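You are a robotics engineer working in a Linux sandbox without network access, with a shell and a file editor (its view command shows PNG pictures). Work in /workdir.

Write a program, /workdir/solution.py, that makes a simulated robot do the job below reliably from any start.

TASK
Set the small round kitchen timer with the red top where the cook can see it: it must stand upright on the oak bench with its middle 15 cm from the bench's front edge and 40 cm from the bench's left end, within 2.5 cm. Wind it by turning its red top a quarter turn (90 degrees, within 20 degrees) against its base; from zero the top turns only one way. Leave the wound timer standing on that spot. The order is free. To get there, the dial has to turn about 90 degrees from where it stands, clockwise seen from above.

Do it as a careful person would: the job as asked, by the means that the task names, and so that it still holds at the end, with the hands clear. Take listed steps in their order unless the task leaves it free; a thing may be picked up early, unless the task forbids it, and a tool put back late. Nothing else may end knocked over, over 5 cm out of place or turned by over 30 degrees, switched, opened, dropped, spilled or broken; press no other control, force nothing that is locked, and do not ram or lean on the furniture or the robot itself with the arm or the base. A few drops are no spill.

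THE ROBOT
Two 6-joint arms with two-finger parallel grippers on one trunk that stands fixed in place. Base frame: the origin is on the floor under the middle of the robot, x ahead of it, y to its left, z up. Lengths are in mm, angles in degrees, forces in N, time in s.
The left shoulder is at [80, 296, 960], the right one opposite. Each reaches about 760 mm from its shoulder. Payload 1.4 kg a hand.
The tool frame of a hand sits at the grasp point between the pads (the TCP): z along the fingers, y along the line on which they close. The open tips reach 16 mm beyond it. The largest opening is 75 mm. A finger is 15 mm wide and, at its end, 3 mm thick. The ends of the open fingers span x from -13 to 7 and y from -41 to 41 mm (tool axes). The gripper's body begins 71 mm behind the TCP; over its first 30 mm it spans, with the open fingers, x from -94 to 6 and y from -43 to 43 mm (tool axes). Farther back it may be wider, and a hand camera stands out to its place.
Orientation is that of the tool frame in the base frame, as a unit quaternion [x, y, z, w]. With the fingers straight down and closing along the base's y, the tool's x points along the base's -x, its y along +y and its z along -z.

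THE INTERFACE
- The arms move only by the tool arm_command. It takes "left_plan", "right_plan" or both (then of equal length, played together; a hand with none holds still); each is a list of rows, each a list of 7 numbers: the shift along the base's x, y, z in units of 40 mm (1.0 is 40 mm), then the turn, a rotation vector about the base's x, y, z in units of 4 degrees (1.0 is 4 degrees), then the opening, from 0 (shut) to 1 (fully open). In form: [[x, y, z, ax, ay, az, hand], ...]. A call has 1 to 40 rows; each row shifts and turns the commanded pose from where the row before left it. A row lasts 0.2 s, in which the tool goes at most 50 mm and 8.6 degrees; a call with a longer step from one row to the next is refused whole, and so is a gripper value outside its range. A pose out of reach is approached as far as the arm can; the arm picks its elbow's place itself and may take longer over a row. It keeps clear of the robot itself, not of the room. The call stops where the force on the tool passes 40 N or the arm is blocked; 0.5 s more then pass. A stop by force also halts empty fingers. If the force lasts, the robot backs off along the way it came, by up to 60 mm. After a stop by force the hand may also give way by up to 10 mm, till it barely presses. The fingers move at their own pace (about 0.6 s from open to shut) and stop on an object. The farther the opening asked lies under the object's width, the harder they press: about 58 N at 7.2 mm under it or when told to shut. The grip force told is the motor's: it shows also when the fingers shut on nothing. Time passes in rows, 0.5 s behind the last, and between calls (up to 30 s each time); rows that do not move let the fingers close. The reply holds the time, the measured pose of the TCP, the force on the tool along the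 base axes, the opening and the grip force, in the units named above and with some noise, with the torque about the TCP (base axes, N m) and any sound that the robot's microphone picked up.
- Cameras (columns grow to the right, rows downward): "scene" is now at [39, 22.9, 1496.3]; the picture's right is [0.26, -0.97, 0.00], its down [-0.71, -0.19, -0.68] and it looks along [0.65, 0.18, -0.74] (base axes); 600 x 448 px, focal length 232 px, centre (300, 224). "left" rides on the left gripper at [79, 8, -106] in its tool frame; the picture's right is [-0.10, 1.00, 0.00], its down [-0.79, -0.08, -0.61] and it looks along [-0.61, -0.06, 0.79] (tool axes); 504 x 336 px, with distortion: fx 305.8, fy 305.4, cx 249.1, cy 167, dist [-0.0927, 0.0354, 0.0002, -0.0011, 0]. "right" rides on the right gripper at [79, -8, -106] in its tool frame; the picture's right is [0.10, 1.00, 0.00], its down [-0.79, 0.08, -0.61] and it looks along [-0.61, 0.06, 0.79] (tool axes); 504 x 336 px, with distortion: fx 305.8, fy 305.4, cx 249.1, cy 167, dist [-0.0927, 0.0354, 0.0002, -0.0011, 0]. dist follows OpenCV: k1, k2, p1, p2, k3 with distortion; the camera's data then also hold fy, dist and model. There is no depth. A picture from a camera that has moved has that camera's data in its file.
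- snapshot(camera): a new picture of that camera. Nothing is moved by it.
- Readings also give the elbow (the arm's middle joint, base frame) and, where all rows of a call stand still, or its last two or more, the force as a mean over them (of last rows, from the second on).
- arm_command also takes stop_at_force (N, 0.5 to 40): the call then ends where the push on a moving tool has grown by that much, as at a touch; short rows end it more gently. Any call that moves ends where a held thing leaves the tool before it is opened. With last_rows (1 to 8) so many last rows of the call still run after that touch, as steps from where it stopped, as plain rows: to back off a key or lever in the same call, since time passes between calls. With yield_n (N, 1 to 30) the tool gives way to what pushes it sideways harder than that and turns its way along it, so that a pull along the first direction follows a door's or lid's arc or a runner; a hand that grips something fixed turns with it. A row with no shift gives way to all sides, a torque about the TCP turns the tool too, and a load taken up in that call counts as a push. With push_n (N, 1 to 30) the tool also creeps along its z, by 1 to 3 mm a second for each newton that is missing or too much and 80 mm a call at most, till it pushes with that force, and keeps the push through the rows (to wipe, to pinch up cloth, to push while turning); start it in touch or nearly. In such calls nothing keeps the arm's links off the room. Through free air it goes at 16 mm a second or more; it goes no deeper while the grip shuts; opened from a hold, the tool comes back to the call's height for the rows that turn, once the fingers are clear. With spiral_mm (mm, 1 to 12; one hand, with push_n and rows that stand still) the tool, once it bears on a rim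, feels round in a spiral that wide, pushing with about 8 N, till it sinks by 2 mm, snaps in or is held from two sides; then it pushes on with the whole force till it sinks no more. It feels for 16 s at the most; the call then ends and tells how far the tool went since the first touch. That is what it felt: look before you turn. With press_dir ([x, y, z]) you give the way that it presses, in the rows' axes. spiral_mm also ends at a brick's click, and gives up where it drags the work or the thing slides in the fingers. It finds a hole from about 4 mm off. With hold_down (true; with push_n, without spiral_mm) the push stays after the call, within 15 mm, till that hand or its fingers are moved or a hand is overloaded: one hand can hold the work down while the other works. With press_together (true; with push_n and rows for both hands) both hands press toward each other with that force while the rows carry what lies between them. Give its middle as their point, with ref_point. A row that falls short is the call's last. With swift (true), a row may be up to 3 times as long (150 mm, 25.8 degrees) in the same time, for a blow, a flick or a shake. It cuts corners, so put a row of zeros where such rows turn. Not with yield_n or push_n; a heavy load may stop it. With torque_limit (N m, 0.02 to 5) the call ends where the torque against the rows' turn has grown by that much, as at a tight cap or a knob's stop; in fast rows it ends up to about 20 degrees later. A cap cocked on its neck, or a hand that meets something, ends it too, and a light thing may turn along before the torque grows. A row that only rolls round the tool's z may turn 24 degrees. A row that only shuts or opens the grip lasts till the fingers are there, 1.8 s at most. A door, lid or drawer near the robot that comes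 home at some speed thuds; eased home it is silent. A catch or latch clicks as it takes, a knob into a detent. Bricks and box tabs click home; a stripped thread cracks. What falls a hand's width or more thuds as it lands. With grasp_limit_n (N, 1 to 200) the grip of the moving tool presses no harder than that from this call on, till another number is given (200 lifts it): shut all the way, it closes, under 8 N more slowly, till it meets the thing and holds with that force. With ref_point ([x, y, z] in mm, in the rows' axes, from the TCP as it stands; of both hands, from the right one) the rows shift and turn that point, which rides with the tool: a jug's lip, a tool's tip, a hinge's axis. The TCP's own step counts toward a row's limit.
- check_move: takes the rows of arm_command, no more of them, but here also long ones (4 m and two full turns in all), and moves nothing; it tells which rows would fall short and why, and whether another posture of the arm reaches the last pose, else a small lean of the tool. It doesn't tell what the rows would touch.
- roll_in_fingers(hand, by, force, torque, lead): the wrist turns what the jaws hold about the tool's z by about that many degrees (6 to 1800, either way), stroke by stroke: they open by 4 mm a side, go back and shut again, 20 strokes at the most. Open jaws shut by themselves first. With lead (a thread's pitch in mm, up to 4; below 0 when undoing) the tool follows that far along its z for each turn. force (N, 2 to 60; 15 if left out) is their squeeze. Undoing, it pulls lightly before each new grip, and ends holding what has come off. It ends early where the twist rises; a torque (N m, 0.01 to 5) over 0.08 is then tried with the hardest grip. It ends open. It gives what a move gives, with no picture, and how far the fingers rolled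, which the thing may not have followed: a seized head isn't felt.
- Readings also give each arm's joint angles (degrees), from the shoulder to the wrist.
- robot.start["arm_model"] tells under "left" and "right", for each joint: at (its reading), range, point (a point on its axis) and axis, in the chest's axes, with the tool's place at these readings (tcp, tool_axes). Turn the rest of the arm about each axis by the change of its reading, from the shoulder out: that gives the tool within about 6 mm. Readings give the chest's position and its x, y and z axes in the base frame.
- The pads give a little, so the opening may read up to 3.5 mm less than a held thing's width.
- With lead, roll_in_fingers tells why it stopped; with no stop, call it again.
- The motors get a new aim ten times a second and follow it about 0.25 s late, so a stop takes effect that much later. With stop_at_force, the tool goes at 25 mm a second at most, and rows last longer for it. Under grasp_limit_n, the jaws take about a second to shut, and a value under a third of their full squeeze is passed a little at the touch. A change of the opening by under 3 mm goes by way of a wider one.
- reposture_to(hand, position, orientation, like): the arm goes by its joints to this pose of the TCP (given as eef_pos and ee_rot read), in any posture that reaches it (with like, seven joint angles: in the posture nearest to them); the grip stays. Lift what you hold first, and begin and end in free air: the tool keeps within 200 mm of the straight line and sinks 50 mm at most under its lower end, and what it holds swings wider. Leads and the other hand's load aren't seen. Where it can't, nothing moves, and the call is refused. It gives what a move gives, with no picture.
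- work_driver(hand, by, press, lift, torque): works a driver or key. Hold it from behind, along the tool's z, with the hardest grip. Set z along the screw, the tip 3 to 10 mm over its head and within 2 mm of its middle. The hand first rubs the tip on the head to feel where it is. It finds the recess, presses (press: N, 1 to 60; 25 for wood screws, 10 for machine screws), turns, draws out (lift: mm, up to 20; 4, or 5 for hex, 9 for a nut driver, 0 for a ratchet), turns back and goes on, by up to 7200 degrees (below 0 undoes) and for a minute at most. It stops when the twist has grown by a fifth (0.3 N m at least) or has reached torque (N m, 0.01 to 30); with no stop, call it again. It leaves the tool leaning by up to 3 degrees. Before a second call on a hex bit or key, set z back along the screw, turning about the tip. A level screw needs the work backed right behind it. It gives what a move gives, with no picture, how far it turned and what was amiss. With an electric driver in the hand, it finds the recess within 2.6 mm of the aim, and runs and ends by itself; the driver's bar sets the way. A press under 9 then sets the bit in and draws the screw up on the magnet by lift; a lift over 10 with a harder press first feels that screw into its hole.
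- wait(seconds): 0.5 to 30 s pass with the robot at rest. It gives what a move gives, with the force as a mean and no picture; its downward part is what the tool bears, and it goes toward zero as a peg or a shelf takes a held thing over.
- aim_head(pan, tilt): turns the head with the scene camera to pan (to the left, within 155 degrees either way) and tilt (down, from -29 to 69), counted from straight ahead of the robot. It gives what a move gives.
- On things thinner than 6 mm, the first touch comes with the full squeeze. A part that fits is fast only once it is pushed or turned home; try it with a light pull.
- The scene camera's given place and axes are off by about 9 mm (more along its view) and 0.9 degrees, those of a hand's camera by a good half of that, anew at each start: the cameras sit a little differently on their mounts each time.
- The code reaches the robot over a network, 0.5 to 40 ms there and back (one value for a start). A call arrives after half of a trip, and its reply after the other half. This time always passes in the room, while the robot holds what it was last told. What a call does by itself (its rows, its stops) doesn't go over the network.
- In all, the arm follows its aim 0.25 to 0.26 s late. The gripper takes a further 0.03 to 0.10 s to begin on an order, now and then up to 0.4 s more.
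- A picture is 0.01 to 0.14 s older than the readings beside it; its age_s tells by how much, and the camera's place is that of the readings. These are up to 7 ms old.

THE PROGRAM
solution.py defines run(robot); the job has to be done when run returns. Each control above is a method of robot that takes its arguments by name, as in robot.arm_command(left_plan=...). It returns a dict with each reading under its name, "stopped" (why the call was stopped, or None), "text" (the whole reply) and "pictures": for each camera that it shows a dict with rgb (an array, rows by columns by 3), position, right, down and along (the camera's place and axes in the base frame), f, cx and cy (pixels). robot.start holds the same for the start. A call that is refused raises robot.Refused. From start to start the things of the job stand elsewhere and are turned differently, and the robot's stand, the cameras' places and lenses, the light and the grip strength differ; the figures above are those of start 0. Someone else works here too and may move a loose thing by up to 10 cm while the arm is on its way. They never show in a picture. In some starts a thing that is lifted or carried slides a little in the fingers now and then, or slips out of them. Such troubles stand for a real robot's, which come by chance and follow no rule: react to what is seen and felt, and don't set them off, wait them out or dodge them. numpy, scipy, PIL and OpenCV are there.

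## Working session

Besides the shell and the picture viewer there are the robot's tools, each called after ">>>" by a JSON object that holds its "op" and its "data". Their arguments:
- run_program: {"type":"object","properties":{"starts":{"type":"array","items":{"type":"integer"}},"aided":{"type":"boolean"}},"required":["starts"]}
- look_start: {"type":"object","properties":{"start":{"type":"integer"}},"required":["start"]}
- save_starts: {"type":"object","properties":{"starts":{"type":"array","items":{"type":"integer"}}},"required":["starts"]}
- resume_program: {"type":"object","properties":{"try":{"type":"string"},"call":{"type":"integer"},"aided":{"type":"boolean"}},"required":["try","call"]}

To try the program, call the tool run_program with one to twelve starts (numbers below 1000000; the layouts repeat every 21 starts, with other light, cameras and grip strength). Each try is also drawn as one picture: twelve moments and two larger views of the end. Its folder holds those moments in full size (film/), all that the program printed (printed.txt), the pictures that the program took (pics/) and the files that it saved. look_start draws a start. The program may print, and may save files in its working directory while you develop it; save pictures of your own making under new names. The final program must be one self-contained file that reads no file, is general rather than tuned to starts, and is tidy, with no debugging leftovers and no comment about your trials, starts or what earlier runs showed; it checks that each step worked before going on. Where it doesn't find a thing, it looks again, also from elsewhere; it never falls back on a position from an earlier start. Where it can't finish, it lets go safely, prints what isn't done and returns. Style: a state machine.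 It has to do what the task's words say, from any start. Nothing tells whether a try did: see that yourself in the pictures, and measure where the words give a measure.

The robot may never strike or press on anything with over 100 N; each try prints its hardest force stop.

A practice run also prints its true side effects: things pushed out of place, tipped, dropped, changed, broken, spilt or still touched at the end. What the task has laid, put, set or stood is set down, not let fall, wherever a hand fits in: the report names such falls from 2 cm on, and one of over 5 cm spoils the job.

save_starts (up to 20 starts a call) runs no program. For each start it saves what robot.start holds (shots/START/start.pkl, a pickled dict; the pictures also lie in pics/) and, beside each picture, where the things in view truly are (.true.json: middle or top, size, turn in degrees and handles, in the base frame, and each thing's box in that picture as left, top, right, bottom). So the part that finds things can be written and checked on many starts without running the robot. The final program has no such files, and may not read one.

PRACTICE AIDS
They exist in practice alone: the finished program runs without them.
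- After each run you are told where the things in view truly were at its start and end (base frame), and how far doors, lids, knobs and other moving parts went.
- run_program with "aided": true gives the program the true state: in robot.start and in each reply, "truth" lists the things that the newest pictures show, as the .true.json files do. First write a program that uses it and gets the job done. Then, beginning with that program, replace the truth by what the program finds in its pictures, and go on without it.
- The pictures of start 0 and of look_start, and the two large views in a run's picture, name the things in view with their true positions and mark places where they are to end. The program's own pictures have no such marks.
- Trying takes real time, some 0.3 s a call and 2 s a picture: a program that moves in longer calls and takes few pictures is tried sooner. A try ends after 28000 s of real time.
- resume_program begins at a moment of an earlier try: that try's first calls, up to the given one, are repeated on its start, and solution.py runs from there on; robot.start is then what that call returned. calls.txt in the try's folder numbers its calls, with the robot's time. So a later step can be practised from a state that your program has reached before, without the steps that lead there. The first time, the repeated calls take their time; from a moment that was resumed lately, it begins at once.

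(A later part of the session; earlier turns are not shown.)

View /workdir/pics/d.png

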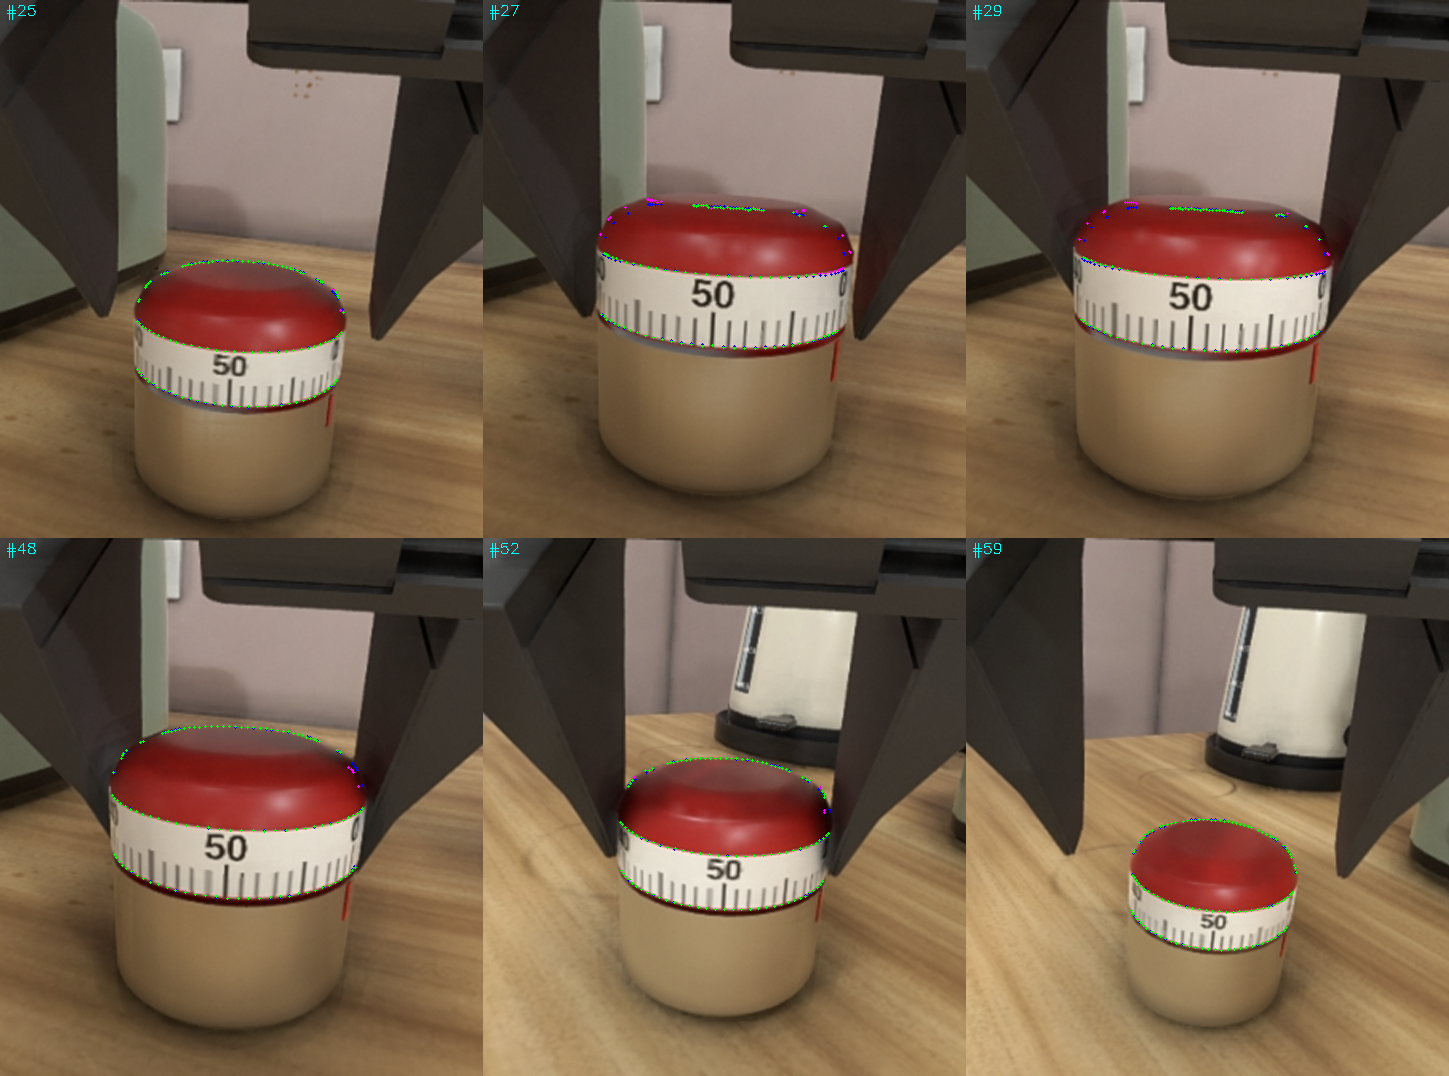

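```bash
cd /workdir && wc -l job.py && cat job.py | sed -n 1,420p
```

```text
1017 job.py
"""Stand the kitchen timer on its spot on the bench and wind it a quarter turn.

The head camera finds the bench's edges, the timer and what stands round it. One hand fetches the
timer to a free place near the left arm. There the left hand presses it lightly on the bench, so
that its base stays put, and turns the top while the hand's camera reads the pointer against the
scale. Last, the timer is set on its spot, and the head camera checks where it stands.

Lengths are in mm and angles in degrees. A heading is counted anticlockwise from the base's x.
"""
import copy
from dataclasses import dataclass, replace

import cv2
import numpy as np
from scipy.optimize import least_squares
from scipy.spatial.transform import Rotation

# The job.
FROM_FRONT, FROM_LEFT_END = 150.0, 400.0
SPOT_TOLERANCE = 12.0
WIND_AIM = 95.0                 # a little over a quarter turn, as a wound timer runs down
WIND_RANGE = (80.0, 102.0)

# The timer, by heights over its foot.
RADIUS = 31.0
POINTER_HEIGHTS = (23.0, 31.0)
BAND_BOTTOM, BAND_TOP = 35.5, 50.0
NUMBER_HEIGHTS = (44.0, 48.5)
NUMBER_PITCH = 60.0
CAP_PROFILE = ((31.0, 50.0), (30.2, 53.5), (28.5, 57.0), (25.0, 59.6), (20.0, 62.0), (10.0, 62.5))
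CAP_MIDDLE = 54.0

# The bench. Its height is only a first guess, until a hand's camera has measured it.
USUAL_BENCH_HEIGHT = 900.0
BENCH_THICKNESS = 34.0

# The gripper, in tool axes.
FINGERTIPS = np.array([[5.8, -39.3, 16.0], [5.8, 39.3, 16.0]])
FINGER_HEEL = np.array([-94.0, 72.0, -71.0])
HAND_CAMERA = np.array([79.0, 0.0, -106.0])

# How the hands work.
SURVEY_VIEWS = ((45, 45), (35, 66), (-10, 66), (20, 28), (0, 50))
SEARCH_VIEWS = ((0, 50), (-30, 50), (30, 50), (0, 66))
TRAVEL_HEIGHT = 130.0           # of an empty hand over the bench
CARRY_HEIGHT = 16.0             # of the timer's foot over the bench
HOVER_HEIGHT = 90.0             # of the hand between two grips: its fingertips clear the timer
WORK_DEPTH = 75.0               # the timer is wound at least this far behind the bench's edge,
WORK_RADIUS = 410.0             # and at most this far from the left shoulder
WORK_PITCH = 74.0               # puts the wrist right over the timer, so that pressing does not bend it
SWING = 65.0                    # how far the hand turns to either side of its arm
PRESS_DEPTHS = (14.0, 22.0, 30.0)       # how far below its place the soft arm aims, to press the timer down
TOP_GRIP_HEIGHT = 58.0          # the pads bear on the top alone
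WHOLE_GRIP_HEIGHT = 40.0        # the pads bear on top and base together
MAX_TROUBLES, MAX_GRIPS = 8, 16

UP = np.array([0.0, 0.0, 1.0])


class Trouble(Exception):
    """A step did not work; the robot lets go, clears the bench and looks again."""


class CannotFinish(Exception):
    """There is no way left to do the job."""


# ---------------------------------------------------------------------------------------- geometry

def unit(v):
    return v / np.linalg.norm(v, axis=-1, keepdims=True)


def wrap(angle, period=360.0):
    return (angle + period / 2) % period - period / 2


def direction(heading):
    a = np.radians(heading)
    return np.stack([np.cos(a), np.sin(a), np.zeros_like(a)], axis=-1)


def heading_of(v):
    return float(np.degrees(np.arctan2(v[1], v[0])))


def flat_distance(a, b):
    return float(np.linalg.norm((a - b)[:2]))


def rotation(rotvec):
    return Rotation.from_rotvec(rotvec, degrees=True).as_matrix()


def rotvec_between(start, end):
    return Rotation.from_matrix(end @ start.T).as_rotvec(degrees=True)


def tool_axes(heading, pitch):
    """Axes of a hand that points along heading, pitch below level, and closes sideways."""
    ahead = direction(heading)
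    z = ahead * np.cos(np.radians(pitch)) - UP * np.sin(np.radians(pitch))
    y = np.cross(UP, ahead)
    return np.column_stack([np.cross(y, z), y, z])


def circle(radius, height, headings):
    return radius * direction(headings) + height * UP


@dataclass
class TimerPose:
    """The middle of the timer's foot, and how its axis leans, as one camera sees them."""
    foot: np.ndarray
    lean: np.ndarray

    def place(self, local):
        return self.foot + local @ self.lean.T

    def side_facing(self, point):
        return heading_of(self.lean.T @ (point - self.foot))

    @property
    def tilt(self):
        return float(np.degrees(np.arccos(min(1.0, self.lean[2, 2]))))


@dataclass
class Grip:
    """A way to hold the timer between the pads."""
    heading: float
    pitch: float
    height: float
    past_axis: float = 3.0

    def pose(self, timer, standoff=0.0):
        axes = tool_axes(self.heading, self.pitch)
        between_pads = self.height * UP + self.past_axis * direction(self.heading)
        return timer.place(between_pads - standoff * axes[:, 2]), timer.lean @ axes

    def standoff_at(self, height):
        """How far back along its fingers the hand has to stand to be this high."""
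        return (height - self.height) / np.sin(np.radians(self.pitch))


def reaching_grip(heading, pitch):
    """A flat hand reaches further, but must grip high to keep its camera off the bench."""
    camera_rise = (tool_axes(0.0, pitch) @ HAND_CAMERA)[2]
    height = float(np.clip(28.0 - camera_rise, WHOLE_GRIP_HEIGHT, BAND_TOP + 4.0))
    return Grip(heading, pitch, height, past_axis=float(np.interp(pitch, (24.0, 36.0), (-7.0, 2.0))))


# ------------------------------------------------------------------------------------------ vision

class View:
    """A picture with its camera."""

    def __init__(self, picture):
        self.rgb = np.asarray(picture["rgb"], np.float32)
        self.position = np.array(picture["position"], float)
        self.axes = np.array([picture["right"], picture["down"], picture["along"]], float)
        self.focal = np.array([picture["f"], picture.get("fy", picture["f"])], float)
        self.centre = np.array([picture["cx"], picture["cy"]], float)
        self.distortion = np.array(picture.get("dist", np.zeros(5)), float)

    def remounted(self, shift, turn=(0.0, 0.0, 0.0)):
        """The same picture, with the camera shifted and turned in its own axes."""
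        view = copy.copy(self)
        view.position = self.position + self.axes.T @ shift
        view.axes = rotation(turn) @ self.axes
        return view

    def project(self, points):
        x, y, z = np.moveaxis((points - self.position) @ self.axes.T, -1, 0)
        x, y = x / np.maximum(z, 1.0), y / np.maximum(z, 1.0)
        k1, k2, p1, p2, k3 = self.distortion
        r2 = x * x + y * y
        gain = 1 + r2 * (k1 + r2 * (k2 + r2 * k3))
        u = x * gain + 2 * p1 * x * y + p2 * (r2 + 2 * x * x)
        v = y * gain + 2 * p2 * x * y + p1 * (r2 + 2 * y * y)
        return np.stack([u, v], axis=-1) * self.focal + self.centre

    def rays(self, pixels):
        scaled = (np.reshape(pixels, (-1, 1, 2)) - self.centre) / self.focal
        ideal = cv2.undistortPoints(scaled, np.eye(3), self.distortion)[:, 0]
        return unit(np.column_stack([ideal, np.ones(len(ideal))]) @ self.axes)

    def on_level(self, pixels, level):
        rays = self.rays(pixels)
        return self.position + rays * (level - self.position[2]) / rays[:, 2:]

    def shows(self, pixels, margin=3):
        size = np.array(self.rgb.shape[1::-1])
        return np.all((pixels > margin) & (pixels < size - 1 - margin), axis=-1)


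def sample(image, pixels):
    """The image at a two-dimensional array of pixel positions."""
    return cv2.remap(image, np.clip(pixels, -1e4, 1e4).astype(np.float32), None, cv2.INTER_LINEAR,
                     borderMode=cv2.BORDER_REPLICATE)


def redness(rgb):
    red, green, blue = np.moveaxis(rgb, -1, 0)
    return red - green - np.abs(green - blue)


def relative_redness(rgb):
    return redness(rgb) / (rgb[..., 0] + rgb[..., 1] + 20)


def red_blobs(view):
    """For each red patch, where it would lie if it were as wide as the timer's cap."""
    smooth = cv2.GaussianBlur(view.rgb, (0, 0), 0.8)
    mask = (relative_redness(smooth) > 0.28) & (smooth[..., 0] > 50)
    _, labels, stats, _ = cv2.connectedComponentsWithStats(mask.astype(np.uint8))
    areas = stats[1:, cv2.CC_STAT_AREA]
    places = []
    for index in np.argsort(-areas)[:6]:
        if areas[index] >= 40:
            rays = view.rays(np.argwhere(labels == index + 1)[:, ::-1])
            middle = unit(rays.mean(axis=0))
            width = np.ptp(rays @ unit(np.cross(middle, UP)) / (rays @ middle)) + 1.5 / view.focal[0]
            places.append(view.position + middle * 2 * RADIUS / width)
    return places


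def falling_edges(image, pixels, normals, reach):
    """Where the image falls most steeply along each normal, and by how much."""
    offsets = np.arange(-reach - 1, reach + 1.01, 0.25)
    profiles = sample(image, pixels[:, None] + normals[:, None] * offsets[:, None])
    fall = profiles[:, :-8] - profiles[:, 8:]
    strongest = fall.max(axis=1)
    near = np.abs(np.arange(fall.shape[1]) - fall.argmax(axis=1)[:, None]) < 8
    weights = np.clip(fall - 0.6 * strongest[:, None], 0, None) * near
    offset = (weights * offsets[4:-4]).sum(axis=1) / (weights.sum(axis=1) + 1e-9)
    return pixels + normals * offset[:, None], strongest


def outward_normals(tangents, outward):
    normals = unit(tangents)[:, ::-1] * [1, -1]
    return normals * np.sign(np.sum(normals * outward, axis=1))[:, None]


def timer_edges(view, pose, reach):
    """Match the cap's outline and both rims of the white band to edges in the picture."""
    red = redness(view.rgb)
    cap = np.vstack([circle(r, z, np.arange(0.0, 360.0, 5.0)) for r, z in CAP_PROFILE])
    pixels = view.project(pose.place(cap))
    hull = cv2.convexHull(pixels.astype(np.float32), returnPoints=False)[:, 0]
    cap, pixels = cap[hull], pixels[hull]
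    tangents = unit(np.roll(pixels, -1, axis=0) - pixels) + unit(pixels - np.roll(pixels, 1, axis=0))
    dome = cap[:, 2] > BAND_TOP
    points, normals = [cap[dome]], [outward_normals(tangents, pixels - pixels.mean(axis=0))[dome]]
    matches = [falling_edges(red, pixels[dome], normals[0], reach)]

    for height, image in ((BAND_TOP, red), (BAND_BOTTOM, view.rgb[..., 1])):
        rim = circle(RADIUS, height, pose.side_facing(view.position) + np.arange(-66.0, 67.0, 4.0))
        pixels = view.project(pose.place(rim))
        points.append(rim)
        normals.append(outward_normals(np.gradient(pixels, axis=0), view.project(pose.place(rim - UP)) - pixels))
        matches.append(falling_edges(image, pixels, normals[-1], reach))

    edges, contrast = (np.concatenate(parts) for parts in zip(*matches))
    found = (contrast > 10) & view.shows(edges)
    return np.vstack(points)[found], edges[found], np.vstack(normals)[found], len(edges)


def fit_timer(view, foot, lean_spread):
    """The timer's pose from a guess of its foot, and the share of its edges that agree with it."""
    def pose_of(x):
        lean = rotation([x[3], x[4], 0.0])
        return TimerPose(x[:3] - lean @ (BAND_TOP * UP), lean)

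    x = np.concatenate([foot + BAND_TOP * UP, [0.0, 0.0]])
    width = 2 * RADIUS * view.focal[0] / np.linalg.norm(x[:3] - view.position)
    for reach in np.maximum(1.5, width * np.array([0.12, 0.08, 0.05, 0.03, 0.02])):
        if (x[:3] - view.position) @ view.axes[2] < 2 * RADIUS:
            return None, 0.0
        points, edges, normals, sought = timer_edges(view, pose_of(x), reach)
        if len(points) < 30:
            return None, 0.0

        def misfit(y):
            across = np.sum((view.project(pose_of(y).place(points)) - edges) * normals, axis=1)
            return np.concatenate([across, y[3:] / lean_spread])

        result = least_squares(misfit, x, loss="cauchy", f_scale=max(0.4, reach / 4), max_nfev=25)
        x = result.x
    return pose_of(x), np.sum(np.abs(result.fun[:-2]) < 0.6 + width / 200) / sought


def timer_close_up(view, expected):
    """The timer's pose in the picture of a hand's camera, or None."""
    best, best_share = None, 0.6
    for foot in [p - CAP_MIDDLE * UP for p in red_blobs(view)[:2]] + [expected]:
        if np.linalg.norm(foot - expected) < 160:
            pose, share = fit_timer(view, foot, lean_spread=5.0)
            if share > best_share:
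                best, best_share = pose, share
            if best_share > 0.85:
                break
    return best


def timer_from_afar(view, level):
    """The foot of a timer that stands on the given level in the head camera's picture, or None."""
    best, best_share = None, 0.6
    for place in red_blobs(view):
        cap = view.on_level(view.project(place), level + CAP_MIDDLE)[0]
        size_ratio = np.linalg.norm(cap - view.position) / np.linalg.norm(place - view.position)
        if 0.7 < size_ratio < 1.3 and np.linalg.norm(cap[:2]) < 1100:
            pose, share = fit_timer(view, cap - CAP_MIDDLE * UP, lean_spread=0.3)
            if share > best_share:
                cap = view.on_level(view.project(pose.place(CAP_MIDDLE * UP)), level + CAP_MIDDLE)[0]
                best, best_share = cap - CAP_MIDDLE * UP, share
    return best


def read_scale(view, pose):
    """The side that the base's pointer is on, and how far it is past a number; None if hidden."""
    def unrolled(heights, sides):
        pixels = view.project(pose.place(np.array([circle(RADIUS, z, sides) for z in np.linspace(*heights, 7)])))
        return sample(view.rgb, pixels), view.shows(pixels)

    near_side = pose.side_facing(view.position)
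    sides = near_side + np.arange(-72.0, 72.1, 0.5)
    base, shown = unrolled(POINTER_HEIGHTS, sides)
    red = np.median(relative_redness(base) * shown, axis=0)
    red -= np.median(red)
    peak = red.argmax()
    if red[peak] < 0.1 or abs(sides[peak] - near_side) > 66:
        return None
    pointer = np.average(sides, weights=np.clip(red - red[peak] / 2, 0, None) * (abs(sides - sides[peak]) < 10))

    sides = near_side + np.arange(-66.0, 66.1, 0.5)
    band, shown = unrolled(NUMBER_HEIGHTS, sides)
    if not shown.all():
        return None
    light = band.mean(axis=(0, 2))[None]
    paper = cv2.morphologyEx(light, cv2.MORPH_CLOSE, np.ones((1, 61), np.uint8))
    ink = (1 - light / paper)[0] * np.cos(np.radians(sides - near_side)) ** 2
    phase = np.sum(ink * np.exp(2j * np.pi * (pointer - sides) / NUMBER_PITCH))
    if abs(phase) < 0.35 * ink.sum():
        return None
    return pointer, np.angle(phase) * NUMBER_PITCH / (2 * np.pi)


def fingertip_pixel(view, near, reach=34):
    """The far end of the dark finger that comes up to near from the picture's bottom."""
    corner = np.round(near).astype(int) - reach
    patch = cv2.GaussianBlur(view.rgb[..., 0], (0, 0), 0.7)[corner[1]:, corner[0]:][:3 * reach, :2 * reach]
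    patch = cv2.resize(patch, None, fx=4, fy=4, interpolation=cv2.INTER_LINEAR)
    threshold = (np.percentile(patch[-2 * reach:], 20) + np.median(patch[:2 * reach])) / 2
    dark = cv2.morphologyEx((patch < threshold).astype(np.uint8), cv2.MORPH_OPEN,
                            cv2.getStructuringElement(cv2.MORPH_ELLIPSE, (13, 13)))
    labels = cv2.connectedComponents(dark)[1]
    rows, columns = np.nonzero(labels == np.bincount(labels[-1], minlength=2)[1:].argmax() + 1)
    if len(rows) == 0:
        return None
    return corner + (np.array([columns[rows < rows.min() + 8].mean(), rows.min()]) - 1.5) / 4


def camera_shift(view, tips):
    """The shift of a hand's camera that brings the open fingertips to where it shows them, or None."""
    pixels = [fingertip_pixel(view, near) for near in view.project(tips)]
    if any(pixel is None for pixel in pixels):
        return None
    result = least_squares(lambda s: (view.remounted(s).project(tips) - pixels).ravel(), np.zeros(3))
    return result.x if np.abs(result.fun).max() < 2.5 else None


def wood_mask(view, level):
    """Where the picture has the colour of the bench in front of the robot."""
    red, green, blue = np.moveaxis(cv2.GaussianBlur(view.rgb, (0, 0), 0.6), -1, 0)
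    total = red + green + blue + 30
    colour = np.dstack([(green - blue) / total, (red - green) / total, total])
    x, y = np.meshgrid(np.arange(420.0, 620.0, 8.0), np.arange(-350.0, 350.0, 8.0))
    pixels = view.project(np.dstack([x, y, np.full_like(x, level)]))
    seen = sample(colour, pixels)[view.shows(pixels)]
    wood = np.median(seen[seen[:, 0] >= 0.6 * np.percentile(seen[:, 0], 85)], axis=0)
    return ((np.abs(colour[..., 0] / wood[0] - 1.05) < 0.4) & (np.abs(colour[..., 1] - wood[1]) < 0.045)
            & (colour[..., 2] > 0.42 * wood[2])).astype(np.float32)


def wood_ends(view, wood, starts, outward, length):
    """On lines that run outward from the starts, the points where a stretch of wood ends."""
    step = 2.0
    lines = starts[:, None] + np.arange(0.0, length, step)[:, None] * outward
    pixels = view.project(lines)
    shown = view.shows(pixels)
    on_wood = (sample(wood, pixels) > 0.5) & shown
    yellow = sample(view.rgb[..., 1] - view.rgb[..., 2], pixels)
    ends = []
    for i, k in np.argwhere(on_wood[:, 15:-13] & ~on_wood[:, 16:-12]) + [0, 15]:
        if on_wood[i, k - 15:k].mean() > 0.85 and on_wood[i, k + 1:k + 12].mean() < 0.15 and shown[i, k + 12]:
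            across = yellow[i, k - 7:k + 9]
            inner, outer = across[:3].mean(), across[-3:].mean()
            if inner - outer > 8:
                covered = np.clip((across - outer) / (inner - outer), 0, 1).sum() - 0.5
                ends.append(lines[i, k - 7] + outward * step * covered)
    return np.reshape(ends, (-1, 3))


def straight_edge(points, axis):
    """The most points that lie on one line roughly square to the given base axis."""
    best = points[:0]
    for slope in np.tan(np.radians(np.arange(-12.0, 12.1, 0.5))) if len(points) else ():
        offsets = points[:, axis] - slope * points[:, 1 - axis]
        together = np.abs(offsets[:, None] - offsets) < 3.5
        line = points[together[together.sum(axis=1).argmax()]]
        if len(line) > len(best):
            best = line
    return best


class Bench:
    """The bench's front left corner, fitted together with the way the head camera sits on its mount."""

    MOUNT_SPREAD = np.array([5.0, 5.0, 8.0, 0.55, 0.55, 0.55])
```

```bash
cd /workdir && cat job.py | sed -n 421,900p
```

```text
    def __init__(self):
        self.level = USUAL_BENCH_HEIGHT
        self.sightings = []         # (view, "front" or "left", pixels along that edge)
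        self.mount = np.zeros(6)
        self.corner, self.inward, self.rightward = None, None, None

    def add_view(self, view):
        wood = wood_mask(view, self.level)
        starts = np.array([[560.0, y, self.level - BENCH_THICKNESS] for y in np.arange(-600.0, 600.0, 10.0)])
        front = straight_edge(wood_ends(view, wood, starts, direction(180.0), 400.0), axis=0)
        starts = np.array([[x, 300.0, self.level] for x in np.arange(200.0, 900.0, 6.0)])
        left = straight_edge(wood_ends(view, wood, starts, direction(90.0), 500.0), axis=1)
        self.sightings += [(view, edge, view.project(points))
                           for edge, points in (("front", front), ("left", left)) if len(points) >= 18]

    def _offsets(self, x, view, edge, pixels):
        """How far the pixels lie off their edge, for mount x[:6], corner x[6:8] and heading x[8]."""
        level = self.level - (BENCH_THICKNESS if edge == "front" else 0.0)
        points = view.remounted(x[:3], x[3:6]).on_level(pixels, level)
        return (points[:, :2] - x[6:8]) @ direction(x[8] + (0.0 if edge == "front" else 90.0))[:2]

    def fit(self):
        """Fit the sightings, dropping those that disagree. True if both edges are well seen."""
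        def misfit(x):
            return np.concatenate([x[:6] / self.MOUNT_SPREAD]
                                  + [self._offsets(x, *s) / np.sqrt(len(s[2]) / 2) for s in self.sightings])

        while all(sum(s[1] == edge for s in self.sightings) >= 2 for edge in ("front", "left")):
            x = least_squares(misfit, least_squares(misfit, np.zeros(9)).x, loss="cauchy").x
            errors = [np.abs(self._offsets(x, *s)).mean() for s in self.sightings]
            if max(errors) < 4.0:
                self.mount, self.corner = x[:6], np.append(x[6:8], self.level)
                self.inward, self.rightward = direction(x[8]), direction(x[8] - 90.0)
                return True
            del self.sightings[int(np.argmax(errors))]
        return False

    def corrected(self, view):
        return view.remounted(self.mount[:3], self.mount[3:])

    def depth(self, points):
        """How far points lie behind the front edge."""
        return (points - self.corner) @ self.inward

    @property
    def spot(self):
        return self.corner + FROM_FRONT * self.inward + FROM_LEFT_END * self.rightward


class FreeSpace:
    """For each place on the bench, how far it is from anything but the timer."""

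    CELL = 4.0
    ORIGIN = np.array([100.0, -800.0])

    def __init__(self, view, bench, foot):
        x, y = np.meshgrid(np.arange(250), np.arange(400))
        cells = np.dstack([self.ORIGIN + self.CELL * np.dstack([x, y]), np.full(x.shape, bench.level)])
        wood = wood_mask(view, bench.level)
        rims = [circle(RADIUS + 7, z, np.arange(0.0, 360.0, 15.0)) for z in (-3.0, CAP_PROFILE[-1][1])]
        cv2.fillConvexPoly(wood, cv2.convexHull(view.project(foot + np.vstack(rims)).round().astype(np.int32)), 1.0)
        pixels = view.project(cells)
        on_bench = (bench.depth(cells) > 40) & ((cells - bench.corner) @ bench.rightward > 40)
        taken = ((sample(wood, pixels) < 0.5) & view.shows(pixels) & on_bench).astype(np.uint8)
        taken = cv2.morphologyEx(taken, cv2.MORPH_OPEN, np.ones((4, 4), np.uint8))
        self.distance = self.CELL * cv2.distanceTransform(1 - taken, cv2.DIST_L2, 5)

    def clearance(self, foot, grip):
        """The least room round a hand that comes in along its heading to this grip."""
        axes = tool_axes(0.0, grip.pitch)
        heel, tip, wrist = axes @ FINGER_HEEL, axes @ FINGERTIPS[1], -120.0 - 180.0 * axes[0, 2]
        outline = [tip[:2], (tip[:2] + heel[:2]) / 2] + [(x, heel[1]) for x in np.arange(heel[0], wrist, -15.0)]
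        outline = np.array([(x + grip.past_axis, y * side) for x, y in outline for side in (-1, -0.5, 0, 0.5, 1)])
        points = foot + outline[:, :1] * direction(grip.heading) + outline[:, 1:] * direction(grip.heading + 90.0)
        return float(sample(self.distance, ((points[:, :2] - self.ORIGIN) / self.CELL)[None]).min())


# ------------------------------------------------------------------------------------------- hands

class Hand:
    """One arm. Its joints are soft, so the pose that it aims at and the one that it reads differ."""

    def __init__(self, robot, side):
        self.robot, self.side = robot, side
        self._read(robot.start)
        self.aim_from_reading()
        self.opening = 1.0
        self.camera_shift = None
        self.parked = False

        model = robot.start["arm_model"][side]
        joints = np.array(model["point"]) + robot.start["chest position"]
        roll_axis = unit(np.array(model["axis"][6]))
        wrist = joints[6] + roll_axis * ((joints[5] - joints[6]) @ roll_axis)
        self.shoulder = np.append(joints[0][:2], joints[1][2])
        self.shoulder_offset = flat_distance(joints[1], joints[0])
        self.arm_length = np.linalg.norm(joints[3] - joints[1]) + np.linalg.norm(joints[4] - joints[3])
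        self.wrist_length = np.linalg.norm(wrist - joints[4])
        self.wrist_in_tool = np.array(model["tool_axes"]) @ (wrist - robot.start["chest position"] - model["tcp"])

    def _read(self, reply):
        self.position = np.array(reply[self.side + "_eef_pos"], float)
        self.axes = Rotation.from_quat(reply[self.side + "_ee_rot"]).as_matrix()
        self.gap = reply[self.side + "_finger_gap"]

    def aim_from_reading(self):
        """Take the reading for the aim, which the robot changes by itself after a stop."""
        self.aim, self.aim_axes = self.position, self.axes

    @property
    def heading(self):
        return wrap(heading_of(self.axes[:, 1]) - 90.0)

    @property
    def pitch(self):
        return float(np.degrees(np.arcsin(np.clip(-self.axes[2, 2], -1.0, 1.0))))

    def bearing(self, point):
        return heading_of(point - self.shoulder)

    def spare_reach(self, position, axes):
        """How much further the arm could stretch from this pose."""
        wrist = position + axes @ self.wrist_in_tool
        outward = direction(self.bearing(wrist))
        link = unit(outward * (axes[:, 2] @ outward) + UP * axes[2, 2])
        stretch = wrist - self.wrist_length * link - self.shoulder - self.shoulder_offset * outward
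        return self.arm_length - np.linalg.norm(stretch)

    @property
    def holding(self):
        return self.opening < 1.0 and abs(self.gap - 2 * RADIUS) < 7.0

    def follow(self, poses):
        """Aim at the poses in turn, one in each row."""
        rows = []
        for position, axes in poses:
            rows.append([*(position - self.aim) / 40.0, *rotvec_between(self.aim_axes, axes) / 4.0, self.opening])
            self.aim, self.aim_axes = position, axes
        self.parked = False
        for first in range(0, len(rows), 40):
            reply = self.robot.arm_command(**{self.side + "_plan": np.array(rows[first:first + 40]).tolist()})
            self._read(reply)
            if reply["stopped"] or "out of reach" in reply["text"]:
                self.aim_from_reading()
            if reply["stopped"]:
                raise Trouble(f"the {self.side} arm was stopped: {reply['stopped']}")

    def move(self, position, axes=None, speed=180.0):
        """Aim along a straight line, easing in and out, and no further than the arm can stretch."""
        axes = self.aim_axes if axes is None else axes
        beyond_reach = max(0.0, 3.0 - self.spare_reach(position, axes))
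        shift = position - beyond_reach * direction(self.bearing(position)) - self.aim
        turn = rotvec_between(self.aim_axes, axes)
        rows = max(1, int(np.ceil(np.pi / 2 * max(np.linalg.norm(shift) / (0.2 * speed), np.linalg.norm(turn) / 8.0))))
        shares = (1 - np.cos(np.linspace(0.0, np.pi, rows + 1)[1:])) / 2
        self.follow([(self.aim + s * shift, rotation(s * turn) @ self.aim_axes) for s in shares])

    def shift(self, by, speed=60.0):
        self.move(self.aim + by, speed=speed)

    def offset_to(self, position):
        """How far position lies ahead of the hand, to its left and above it."""
        return (position - self.position) @ rotation(UP * self.heading)

    def approach(self, position, axes, tolerance):
        """Correct the aim until the hand reads position, within tolerances ahead, sideways and upward."""
        for _ in range(5):
            error = self.offset_to(position)
            if np.all(np.abs(error) <= tolerance):
                return
            error[np.abs(error) < 1.5] = 0.0
            self.move(self.aim + rotation(UP * self.heading) @ error, axes, speed=55.0)

    def orbit(self, timer, angle, rate=35.0):
        """Swing anticlockwise round the timer's axis."""
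        rows = max(1, int(np.ceil(abs(angle) / (0.2 * rate))))
        arm = self.position - timer.foot
        turns = [rotation(timer.lean @ UP * angle * (row + 1) / rows) for row in range(rows)]
        self.follow([(self.aim + turn @ arm - arm, turn @ self.aim_axes) for turn in turns])

    def set_fingers(self, opening):
        self.opening = opening
        self.follow([(self.aim, self.aim_axes)] * 3)

    def picture(self):
        return View(self.robot.snapshot(camera=self.side)["pictures"][self.side])

    def view(self):
        return self.picture().remounted(self.camera_shift)

    def fingertips(self):
        return self.position + FINGERTIPS @ self.axes.T


# ----------------------------------------------------------------------------------------- the job

class Job:
    """The state machine: each state is a method that returns the next one, or None at the end."""

    def __init__(self, robot):
        self.robot = robot
        self.left, self.right = Hand(robot, "left"), Hand(robot, "right")
        self.camera_shifts = {hand.side: [camera_shift(View(robot.start["pictures"][hand.side]), hand.fingertips())]
                              for hand in (self.left, self.right)}
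        self.bench, self.space = Bench(), None
        self.levels = {}            # the bench's height as each hand has measured it
        self.hand, self.grip = None, None
        self.after_grip = None      # the state that follows a good grip
        self.located = None         # the timer's foot as the head camera last saw it
        self.destination = None     # where it is to be carried, in the same terms; None while it is wound
        self.timer = None           # its pose, in the working hand's readings once that has seen it
        self.pointer = None         # the side of the timer that its pointer is on, if known
        self.dial = 0.0             # how far it is wound
        self.dial_read = False      # the scale has been read since the top was last turned
        self.on_spot = False
        self.troubles = self.grips = 0

    def run(self):
        state = self.clear_view
        try:
            while state:
                try:
                    state = state()
                except (Trouble, self.robot.Refused) as trouble:
                    print(f"{state.__name__}: {trouble}")
                    self.troubles += 1
                    if self.troubles > MAX_TROUBLES:
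                        raise CannotFinish("too many steps went wrong") from trouble
                    state = self.recover
        except CannotFinish as reason:
            self.give_up(reason)

    # States

    def clear_view(self):
        """Lift both hands over the bench's height and park them at the sides."""
        for hand in (self.left, self.right):
            if not hand.parked:
                hand.shift(UP * max(0.0, self.bench.level + 115.0 - hand.aim[2]), speed=150.0)
                self.park(hand)
        return self.survey_bench

    def survey_bench(self):
        """Find the bench's front edge and left end, from several head poses."""
        for offset in (0, 8, -8):
            for pan, tilt in SURVEY_VIEWS:
                self.bench.add_view(self.head_view(pan + offset, tilt))
            if self.bench.fit():
                return self.locate_timer
        raise CannotFinish("the bench's edges were not found")

    def locate_timer(self):
        """With the hands parked, see where the timer stands; finish, or choose what comes next."""
        if self.levels:
            self.bench.level = np.mean([USUAL_BENCH_HEIGHT, *self.levels.values()])
            if not self.bench.fit():
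                return self.survey_bench
        self.on_spot = False
        for pan, tilt in SEARCH_VIEWS:
            view = self.bench.corrected(self.head_view(pan, tilt))
            self.located = timer_from_afar(view, self.bench.level)
            if self.located is not None:
                break
        else:
            raise Trouble("no upright timer is in sight")
        self.timer = TimerPose(self.located, np.eye(3))
        self.space = FreeSpace(view, self.bench, self.located)
        miss = flat_distance(self.located, self.bench.spot)
        self.on_spot = miss <= SPOT_TOLERANCE
        print(f"The timer stands {miss:.0f} mm from its spot and is wound by {self.dial:.0f} degrees.")
        if self.wound and self.on_spot:
            print("Done.")
            return None
        if not self.wound and self.fit_for_winding(self.located, slack=20.0):
            self.hand, self.destination = self.left, None
            self.grip = Grip(self.left.bearing(self.located), WORK_PITCH, WHOLE_GRIP_HEIGHT)
            return self.come_in
        self.destination = self.bench.spot if self.wound else self.winding_place()
        return self.plan_fetch

    def plan_fetch(self):
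        """Choose the hand and grip that take the timer to its destination with the most room."""
        foot = self.located

        def cost(hand, grip):
            crowding = max(0.0, 30.0 - self.space.clearance(foot, grip))
            stretch = max(0.0, 25.0 - hand.spare_reach(*grip.pose(self.timer)))
            short = flat_distance(self.landing(hand, grip), self.destination)
            return crowding + stretch + 0.3 * short + 0.1 * abs(grip.heading - hand.bearing(foot)) - 0.5 * grip.pitch

        options = [(hand, reaching_grip(hand.bearing(foot) + swing, pitch)) for hand in (self.right, self.left)
                   for pitch in (55, 50, 45, *range(40, 21, -2)) for swing in range(-50, 51, 5)]
        options = [(hand, grip) for hand, grip in options
                   if hand.spare_reach(*grip.pose(self.timer)) >= 0.0 and self.space.clearance(foot, grip) >= 6.0]
        if not options:
            raise Trouble("no hand can get at the timer")
        self.hand, self.grip = min(options, key=lambda option: cost(*option))
        self.after_grip = self.fetch
        return self.come_in

    def come_in(self):
        """Bring the hand from its parking place to where its camera sees the timer."""
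        hand, grip = self.hand, self.grip
        if hand.camera_shift is None:
            self.calibrate_camera(hand)
        position, axes = grip.pose(self.timer, min(150.0, grip.standoff_at(TRAVEL_HEIGHT - 10.0)))
        hand.move(self.over_front_strip(position, grip.heading), axes)
        hand.move(position)
        self.watch_timer(leeway=30.0)
        hand.move(*grip.pose(self.timer, grip.standoff_at(HOVER_HEIGHT)), speed=100.0)
        self.watch_timer()
        return self.find_pointer if self.destination is None else self.close_in

    def find_pointer(self):
        """Swing the open hand round the timer until its camera can read the scale."""
        middle = self.left.bearing(self.timer.foot)
        for heading in (middle, middle + SWING, middle - SWING):
            if self.pointer is None and abs(wrap(heading - self.hand.heading)) > 10.0:
                self.hover_at(replace(self.grip, heading=heading))
        return self.plan_work

    def plan_work(self):
        """From the hover, choose between winding the timer, turning all of it round and leaving."""
        if self.wound or not self.fit_for_winding(self.timer.foot, slack=35.0):
            return self.leave
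        middle = self.left.bearing(self.timer.foot)
        turn, stroke = self.turn_to_face(middle), WIND_AIM - self.dial
        play = SWING - abs(stroke) / 2
        if abs(turn) > play + 12.0:
            heading = middle - np.clip(turn / 2, -SWING, SWING)
            grip, self.after_grip = Grip(heading, WORK_PITCH, WHOLE_GRIP_HEIGHT), self.turn_round
        else:
            heading = middle + stroke / 2 - np.clip(turn, -play, play)
            grip, self.after_grip = Grip(heading, WORK_PITCH, TOP_GRIP_HEIGHT), self.wind
        self.hover_at(grip)
        return self.close_in

    def close_in(self):
        """Bring the open fingers round the timer by sight, and shut them."""
        hand, grip = self.hand, self.grip
        self.grips += 1
        if self.grips > MAX_GRIPS:
            raise CannotFinish("the timer has been taken too often")
        hand.approach(*grip.pose(self.timer, 30.0), tolerance=(8.0, 4.0, 8.0))
        self.watch_timer()
        hand.approach(*grip.pose(self.timer, 30.0), tolerance=(8.0, 2.5, 8.0))
        tolerance = np.array([4.0, 2.5, 2.0 if self.after_grip == self.wind else 5.0])
        for _ in range(3):
            hand.approach(*grip.pose(self.timer), tolerance)
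            self.watch_timer()
            if np.all(np.abs(hand.offset_to(grip.pose(self.timer)[0])) < tolerance + 1.5):
                break
        else:
            raise Trouble("the fingers did not come round the timer")
        self.levels[hand.side] = self.timer.foot[2]
        hand.set_fingers(0.0)
        if not hand.holding:
            raise Trouble(f"the fingers shut to {hand.gap:.0f} mm, not on the timer")
        return self.after_grip

    def fetch(self):
        """Carry the timer out from among the other things, to its destination or as near as the arm gets."""
        hand, grip = self.hand, self.grip
        landing = self.landing(hand, grip)
        route = [(self.timer.foot + landing - self.located, grip.heading)]
        if flat_distance(landing, self.located) > 150.0:
            ahead = direction(grip.heading)
            way_out = np.clip((self.bench.depth(self.located) - FROM_FRONT) / (ahead @ self.bench.inward), 0.0, 260.0)
            route = [(self.timer.foot - way_out * ahead, grip.heading), (route[0][0], hand.bearing(landing))]
        self.carry(route)
        return self.step_back

    def turn_round(self):
        """Lift the timer a little and set it down again with its pointer toward the robot."""
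        middle = self.left.bearing(self.timer.foot)
        self.carry([(self.timer.foot, middle + np.clip(self.turn_to_face(middle) / 2, -SWING, SWING))])
        return self.step_back

    def wind(self):
        """Press the timer lightly on the bench and turn its top in steps, reading the scale after each."""
        hand = self.hand
        middle = hand.bearing(self.timer.foot)
        if not self.watch_timer():
            raise Trouble("the pointer is not to be seen")
        depths = list(PRESS_DEPTHS)
        pressed = depths.pop(0)
        hand.shift(-UP * pressed)
        for _ in range(12):
            swung = wrap(hand.heading - middle)
            turn = np.clip(np.clip(WIND_AIM - self.dial, -24.0, 24.0), swung - SWING - 5.0, swung + SWING + 5.0)
            if abs(turn) < 2.5:
                break
            before, self.dial_read = self.dial, False
            self.dial += turn / 2
            hand.orbit(self.timer, -turn, rate=20.0)
            if not self.watch_timer(leeway=15.0):
                break
            if abs(turn) > 8.0 and (self.dial - before) / turn < 0.5:
                if not depths:
                    break
                hand.shift(-UP * (depths[0] - pressed))
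                pressed = depths.pop(0)
        hand.shift(UP * (pressed - 4.0))
        hand.set_fingers(1.0)
        return self.step_back

    def step_back(self):
        """Draw the open fingers off the timer and see how it stands."""
        self.back_off(self.hand)
        if not self.watch_timer(leeway=20.0):
            self.pointer = None
        return self.find_pointer if self.destination is None else self.leave

    def leave(self):
        self.withdraw(self.hand)
        self.pointer = None
        return self.locate_timer

    def recover(self):
        """Let go safely and clear the bench, to start again from what can be seen."""
        self.pointer = None
        if self.bench.corner is None:
            return self.clear_view
        for hand in (self.left, self.right):
            self.let_go(hand)
            self.withdraw(hand)
        return self.locate_timer

    def give_up(self, reason):
        for hand in (self.left, self.right) if self.bench.corner is not None else ():
            for step in (self.let_go, self.withdraw):
                try:
                    step(hand)
                except (Trouble, self.robot.Refused) as trouble:
                    print(f"{step.__name__}: {trouble}")
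        print(f"Not finished: {reason}.")
        if not self.on_spot:
            print("The timer is not known to stand on its spot.")
        if not self.wound:
            print(f"The timer is not wound by a quarter turn; it was last read at {self.dial:.0f} degrees.")

    # Looking

    def head_view(self, pan, tilt):
        self.robot.aim_head(pan=pan, tilt=tilt)
        return View(self.robot.snapshot(camera="scene")["pictures"]["scene"])

    def calibrate_camera(self, hand):
        """Find how the hand's camera sits, from two pictures of the fingertips that agree."""
        shifts = self.camera_shifts[hand.side]
        for sideways in (0.0, 50.0, -50.0, 100.0):
            position = np.array([0.0, hand.shoulder[1] + sideways, self.bench.level + 110.0])
            position -= self.bench.inward * (self.bench.depth(position) + 10.0)
            hand.move(position, tool_axes(0.0, 75.0))
            shift = camera_shift(hand.picture(), hand.fingertips())
            if shift is not None and any(other is not None and np.linalg.norm(shift - other) < 2.0 for other in shifts):
                hand.camera_shift = shift
                return
            shifts.append(shift)
        raise Trouble(f"the {hand.side} camera does not show the fingertips clearly")

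    def watch_timer(self, leeway=10.0):
        """See that the timer stands where it should, and note its pose. True if the scale was read."""
        view = self.hand.view()
        pose = timer_close_up(view, self.timer.foot)
        if pose is None or pose.tilt > 15.0:
            raise Trouble("the hand's camera shows no upright timer")
        if flat_distance(pose.foot, self.timer.foot) > leeway:
            raise Trouble(f"the timer is {flat_distance(pose.foot, self.timer.foot):.0f} mm from where it was")
        self.timer = pose
        reading = read_scale(view, pose) if np.linalg.norm(pose.foot - view.position) < 250.0 else None
        if reading is not None:
            self.pointer, self.dial_read = reading[0], True
            self.dial += wrap(reading[1] - self.dial, NUMBER_PITCH)
        return reading is not None

    # Planning

    @property
```

```bash
cd /workdir && cat dev_solution.py; echo ------; cat summ.py; echo -----; cat vw.py; echo -----; cat dbg.py; ls; ls runs | tail -20
```

```text
import sys, time, pickle, traceback; sys.path.insert(0,'/workdir')
import numpy as np
import job
np.set_printoptions(precision=1,suppress=True,linewidth=220)
LAST=None
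def tt(r):
    d={x['name']:x for x in r.get('truth',[])}; t=d.get('kitchen timer',{})
    global LAST
    s=f"T {t.get('centre')} yaw {t.get('yaw')} tilt {t.get('tilt')} dial {d.get('dial',{}).get('now')}".replace('.0','')
    if s==LAST: return ''
    LAST=s; return s
class Wrap:
    def __init__(s,r): s.r=r; s.start=r.start; s.Refused=r.Refused; s.n=0; s.last=r.start; s.log=[]
    def __getattr__(s,k):
        def f(**kw):
            r=getattr(s.r,k)(**kw); s.n+=1; s.last=r
            s.log.append((s.n,k,{a:b for a,b in r.items() if a!='pictures'}))
            if k=='arm_command':
                h=J.left if 'left_plan' in kw else J.right; n=h.side
                extra=[l[:200] for l in r['text'].split('\n') if not l.startswith(('t:','left_','right_','chest','head','left joints','right joints'))]
                print(f"  #{s.n} {r['t']:.1f} {n[0]} rows {len(kw[n+'_plan'])} aim",h.aim,'err',np.array(r[n+'_eef_pos'])-h.aim,'F',r[n+'_wrist_force'],'gap',r[n+'_finger_gap'],tt(r),r['stopped'] or '',extra or '')
            return r
        return f
def run(robot):
    global J
    sys.stdout=open('log.txt','w',buffering=1)
    W=Wrap(robot); J=job.Job(W)
    for name in 'clear_view survey_bench locate_timer plan_fetch come_in find_pointer plan_work close_in fetch turn_round wind step_back leave recover'.split():
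        def mk(f,name):
            def g():
                print('STATE',name,J.grip and np.array(list(vars(J.grip).values())),J.hand and J.hand.side); r=f()
                if name=='locate_timer': print('  LOC',J.timer.foot,'spot',J.bench.spot,'dest',J.destination,'mount',J.bench.mount,len(J.bench.sightings),tt(W.last))
                return r
            g.__name__=name; return g
        setattr(J,name,mk(getattr(J,name),name))
    wt=J.watch_timer; VIEWS=[]
    tc=job.timer_close_up
    def tcu(view,*a,**k):
        r=tc(view,*a,**k); v=job.copy.copy(view); v.rgb=job.cv2.imencode('.png',v.rgb.astype(np.uint8))[1]
        VIEWS.append(dict(n=W.n,view=vars(v),args=[vars(x) if hasattr(x,'foot') else x for x in a],pose=r and vars(r),truth=W.last.get('truth'),opening=J.hand.opening,side=J.hand.side,tcp=J.hand.position,axes=J.hand.axes)); return r
    job.timer_close_up=tcu
    def w(**kw):
        r=wt(**kw); h=J.hand
        print(f'  #{W.n} SEE',J.timer.foot,'lean',job.Rotation.from_matrix(J.timer.lean).as_rotvec(degrees=True)[:2],'off',h.offset_to(J.grip.pose(J.timer)[0]),'read',r,'ptr',J.pointer and round(job.wrap(J.pointer)),'dial %.1f'%J.dial,tt(W.last))
        return r
    J.watch_timer=w
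    try: J.run()
    except Exception: print(traceback.format_exc())
    print('shifts',J.camera_shifts,J.left.camera_shift,J.right.camera_shift,J.levels)
    pickle.dump(W.log,open('log.pkl','wb')); pickle.dump(VIEWS,open('views.pkl','wb')); job.timer_close_up=tc
------
import sys,re,glob,pickle,numpy as np
for d in sys.argv[1:]:
    L=open(d+'/log.txt').read().split('\n')
    st=[l.split()[1] for l in L if l.startswith('STATE')]
    ab={'locate_timer':'L','fetch':'F','turn_round':'T','wind':'W','recover':'REC','stand_up':'UP'}
    print('==',d,' '.join(ab[s] for s in st if s in ab))
    for l in L:
        if l.startswith('STATE come_in'): print('   ',re.sub(' +',' ',l[6:]))
        elif l and not l.startswith(('STATE','  ','shifts','The timer stands')): print('  !',l[:200])
        elif l.startswith('The timer stands'): print('   ',l)
        elif "['" in l: print('   ',l[:6],re.sub('approached as far as the arm can','',l[l.index("['"):])[:150])
    tilts=[float(x) for l in L for x in re.findall(r'tilt ([\d.]+)',l)]
    R=pickle.load(open(d+'/log.pkl','rb'))
    print('    max tilt',max(tilts,default=None),'maxF',max(np.linalg.norm(r[k]) for _,_,r in R for k in ('left_wrist_force','right_wrist_force') if k in r).round(1),'| last',[l[l.index('T ['):][:60] for l in L if 'T [' in l][-1:], [l[l.index('spot'):][:26] for l in L if l.startswith('  LOC')][-1:])
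-----
import pickle, numpy as np, cv2, job
from dbg import overlay
def load(d):
    out=[]
    for e in pickle.load(open(d+'/views.pkl','rb')):
        v=job.View.__new__(job.View); v.__dict__.update(e['view']); v.rgb=cv2.imdecode(v.rgb,1).astype(np.float32); e['view']=v; e['dir']=d
        e['pose']=e['pose'] and job.TimerPose(**e['pose']); out.append(e)
    return out
def sheet(items,cols=3,S=1.5,crop=None):
    ims=[]
    for v,pose,label in items:
        im=np.ascontiguousarray(overlay(v,pose,S)); 
        if crop: im=np.ascontiguousarray(im[:,int(im.shape[1]*.2):int(im.shape[1]*.8)])
        cv2.putText(im,label,(5,15),0,.5,(255,255,0),1); ims.append(im)
    while len(ims)%cols: ims.append(ims[0]*0)
    cv2.imwrite('pics/d.png',np.vstack([np.hstack(ims[i:i+cols]) for i in range(0,len(ims),cols)]))
-----
import sys, json, numpy as np, cv2, importlib
import job, vis
np.set_printoptions(precision=1,suppress=True,linewidth=200)
def view(png,shift=(0,0,0)): return job.View(vis.load(png)).remounted(np.array(shift,float))
def overlay(v,pose,S=2):
    im=cv2.resize(v.rgb.astype(np.uint8)[...,::-1],None,fx=S,fy=S,interpolation=cv2.INTER_CUBIC)
    if pose is not None:
        pts,edges,nn,sought=job.timer_edges(v,pose,4)
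        for p,e,n in zip(v.project(pose.place(pts)),edges,nn):
            d=abs((p-e)@n)
            cv2.circle(im,tuple(((p+.5)*S).astype(int)),1,(255,0,0),-1)
            cv2.circle(im,tuple(((e+.5)*S).astype(int)),1,(0,255,0) if d<1.3 else (255,0,255),-1)
    return im[::-1,::-1]
if __name__=='__main__':
    ims=[]
    for n in ('041','049','072','103'):
        v=view(f'runs/007_start0/pics/{n}_right.png',(-7.1,0,5.2))
        ex=np.array([727,-80,910.])
        for foot in [p-job.CAP_MIDDLE*job.UP for p in job.red_blobs(v)[:2]]+[ex]:
            pose,share=job.fit_timer(v,foot,5.0); print(n,foot,pose and pose.foot,pose and pose.tilt,share, v.position)
        ims.append(overlay(v,pose)[130:660,200:780])
    cv2.imwrite('pics/d.png',np.vstack([np.hstack(ims[:2]),np.hstack(ims[2:])]))
__pycache__
bench.py
dbg.py
dev_solution.py
job.py
job_v1.py
kin.py
lg.sh
mont.py
pics
rob.py
runs
shots
solution.py
start0
summ.py
t1.py
t2.py
t3.py
t4.py
t5.py
tab.py
vis.py
vw.py
006_start10
006_start14
006_start16
006_start17
006_start2
006_start3
006_start5
006_start6
007_start0
008_start0
009_start0
010_start10
010_start16
010_start17
010_start18
010_start6
011_start1
011_start16
011_start2
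011_start3
```

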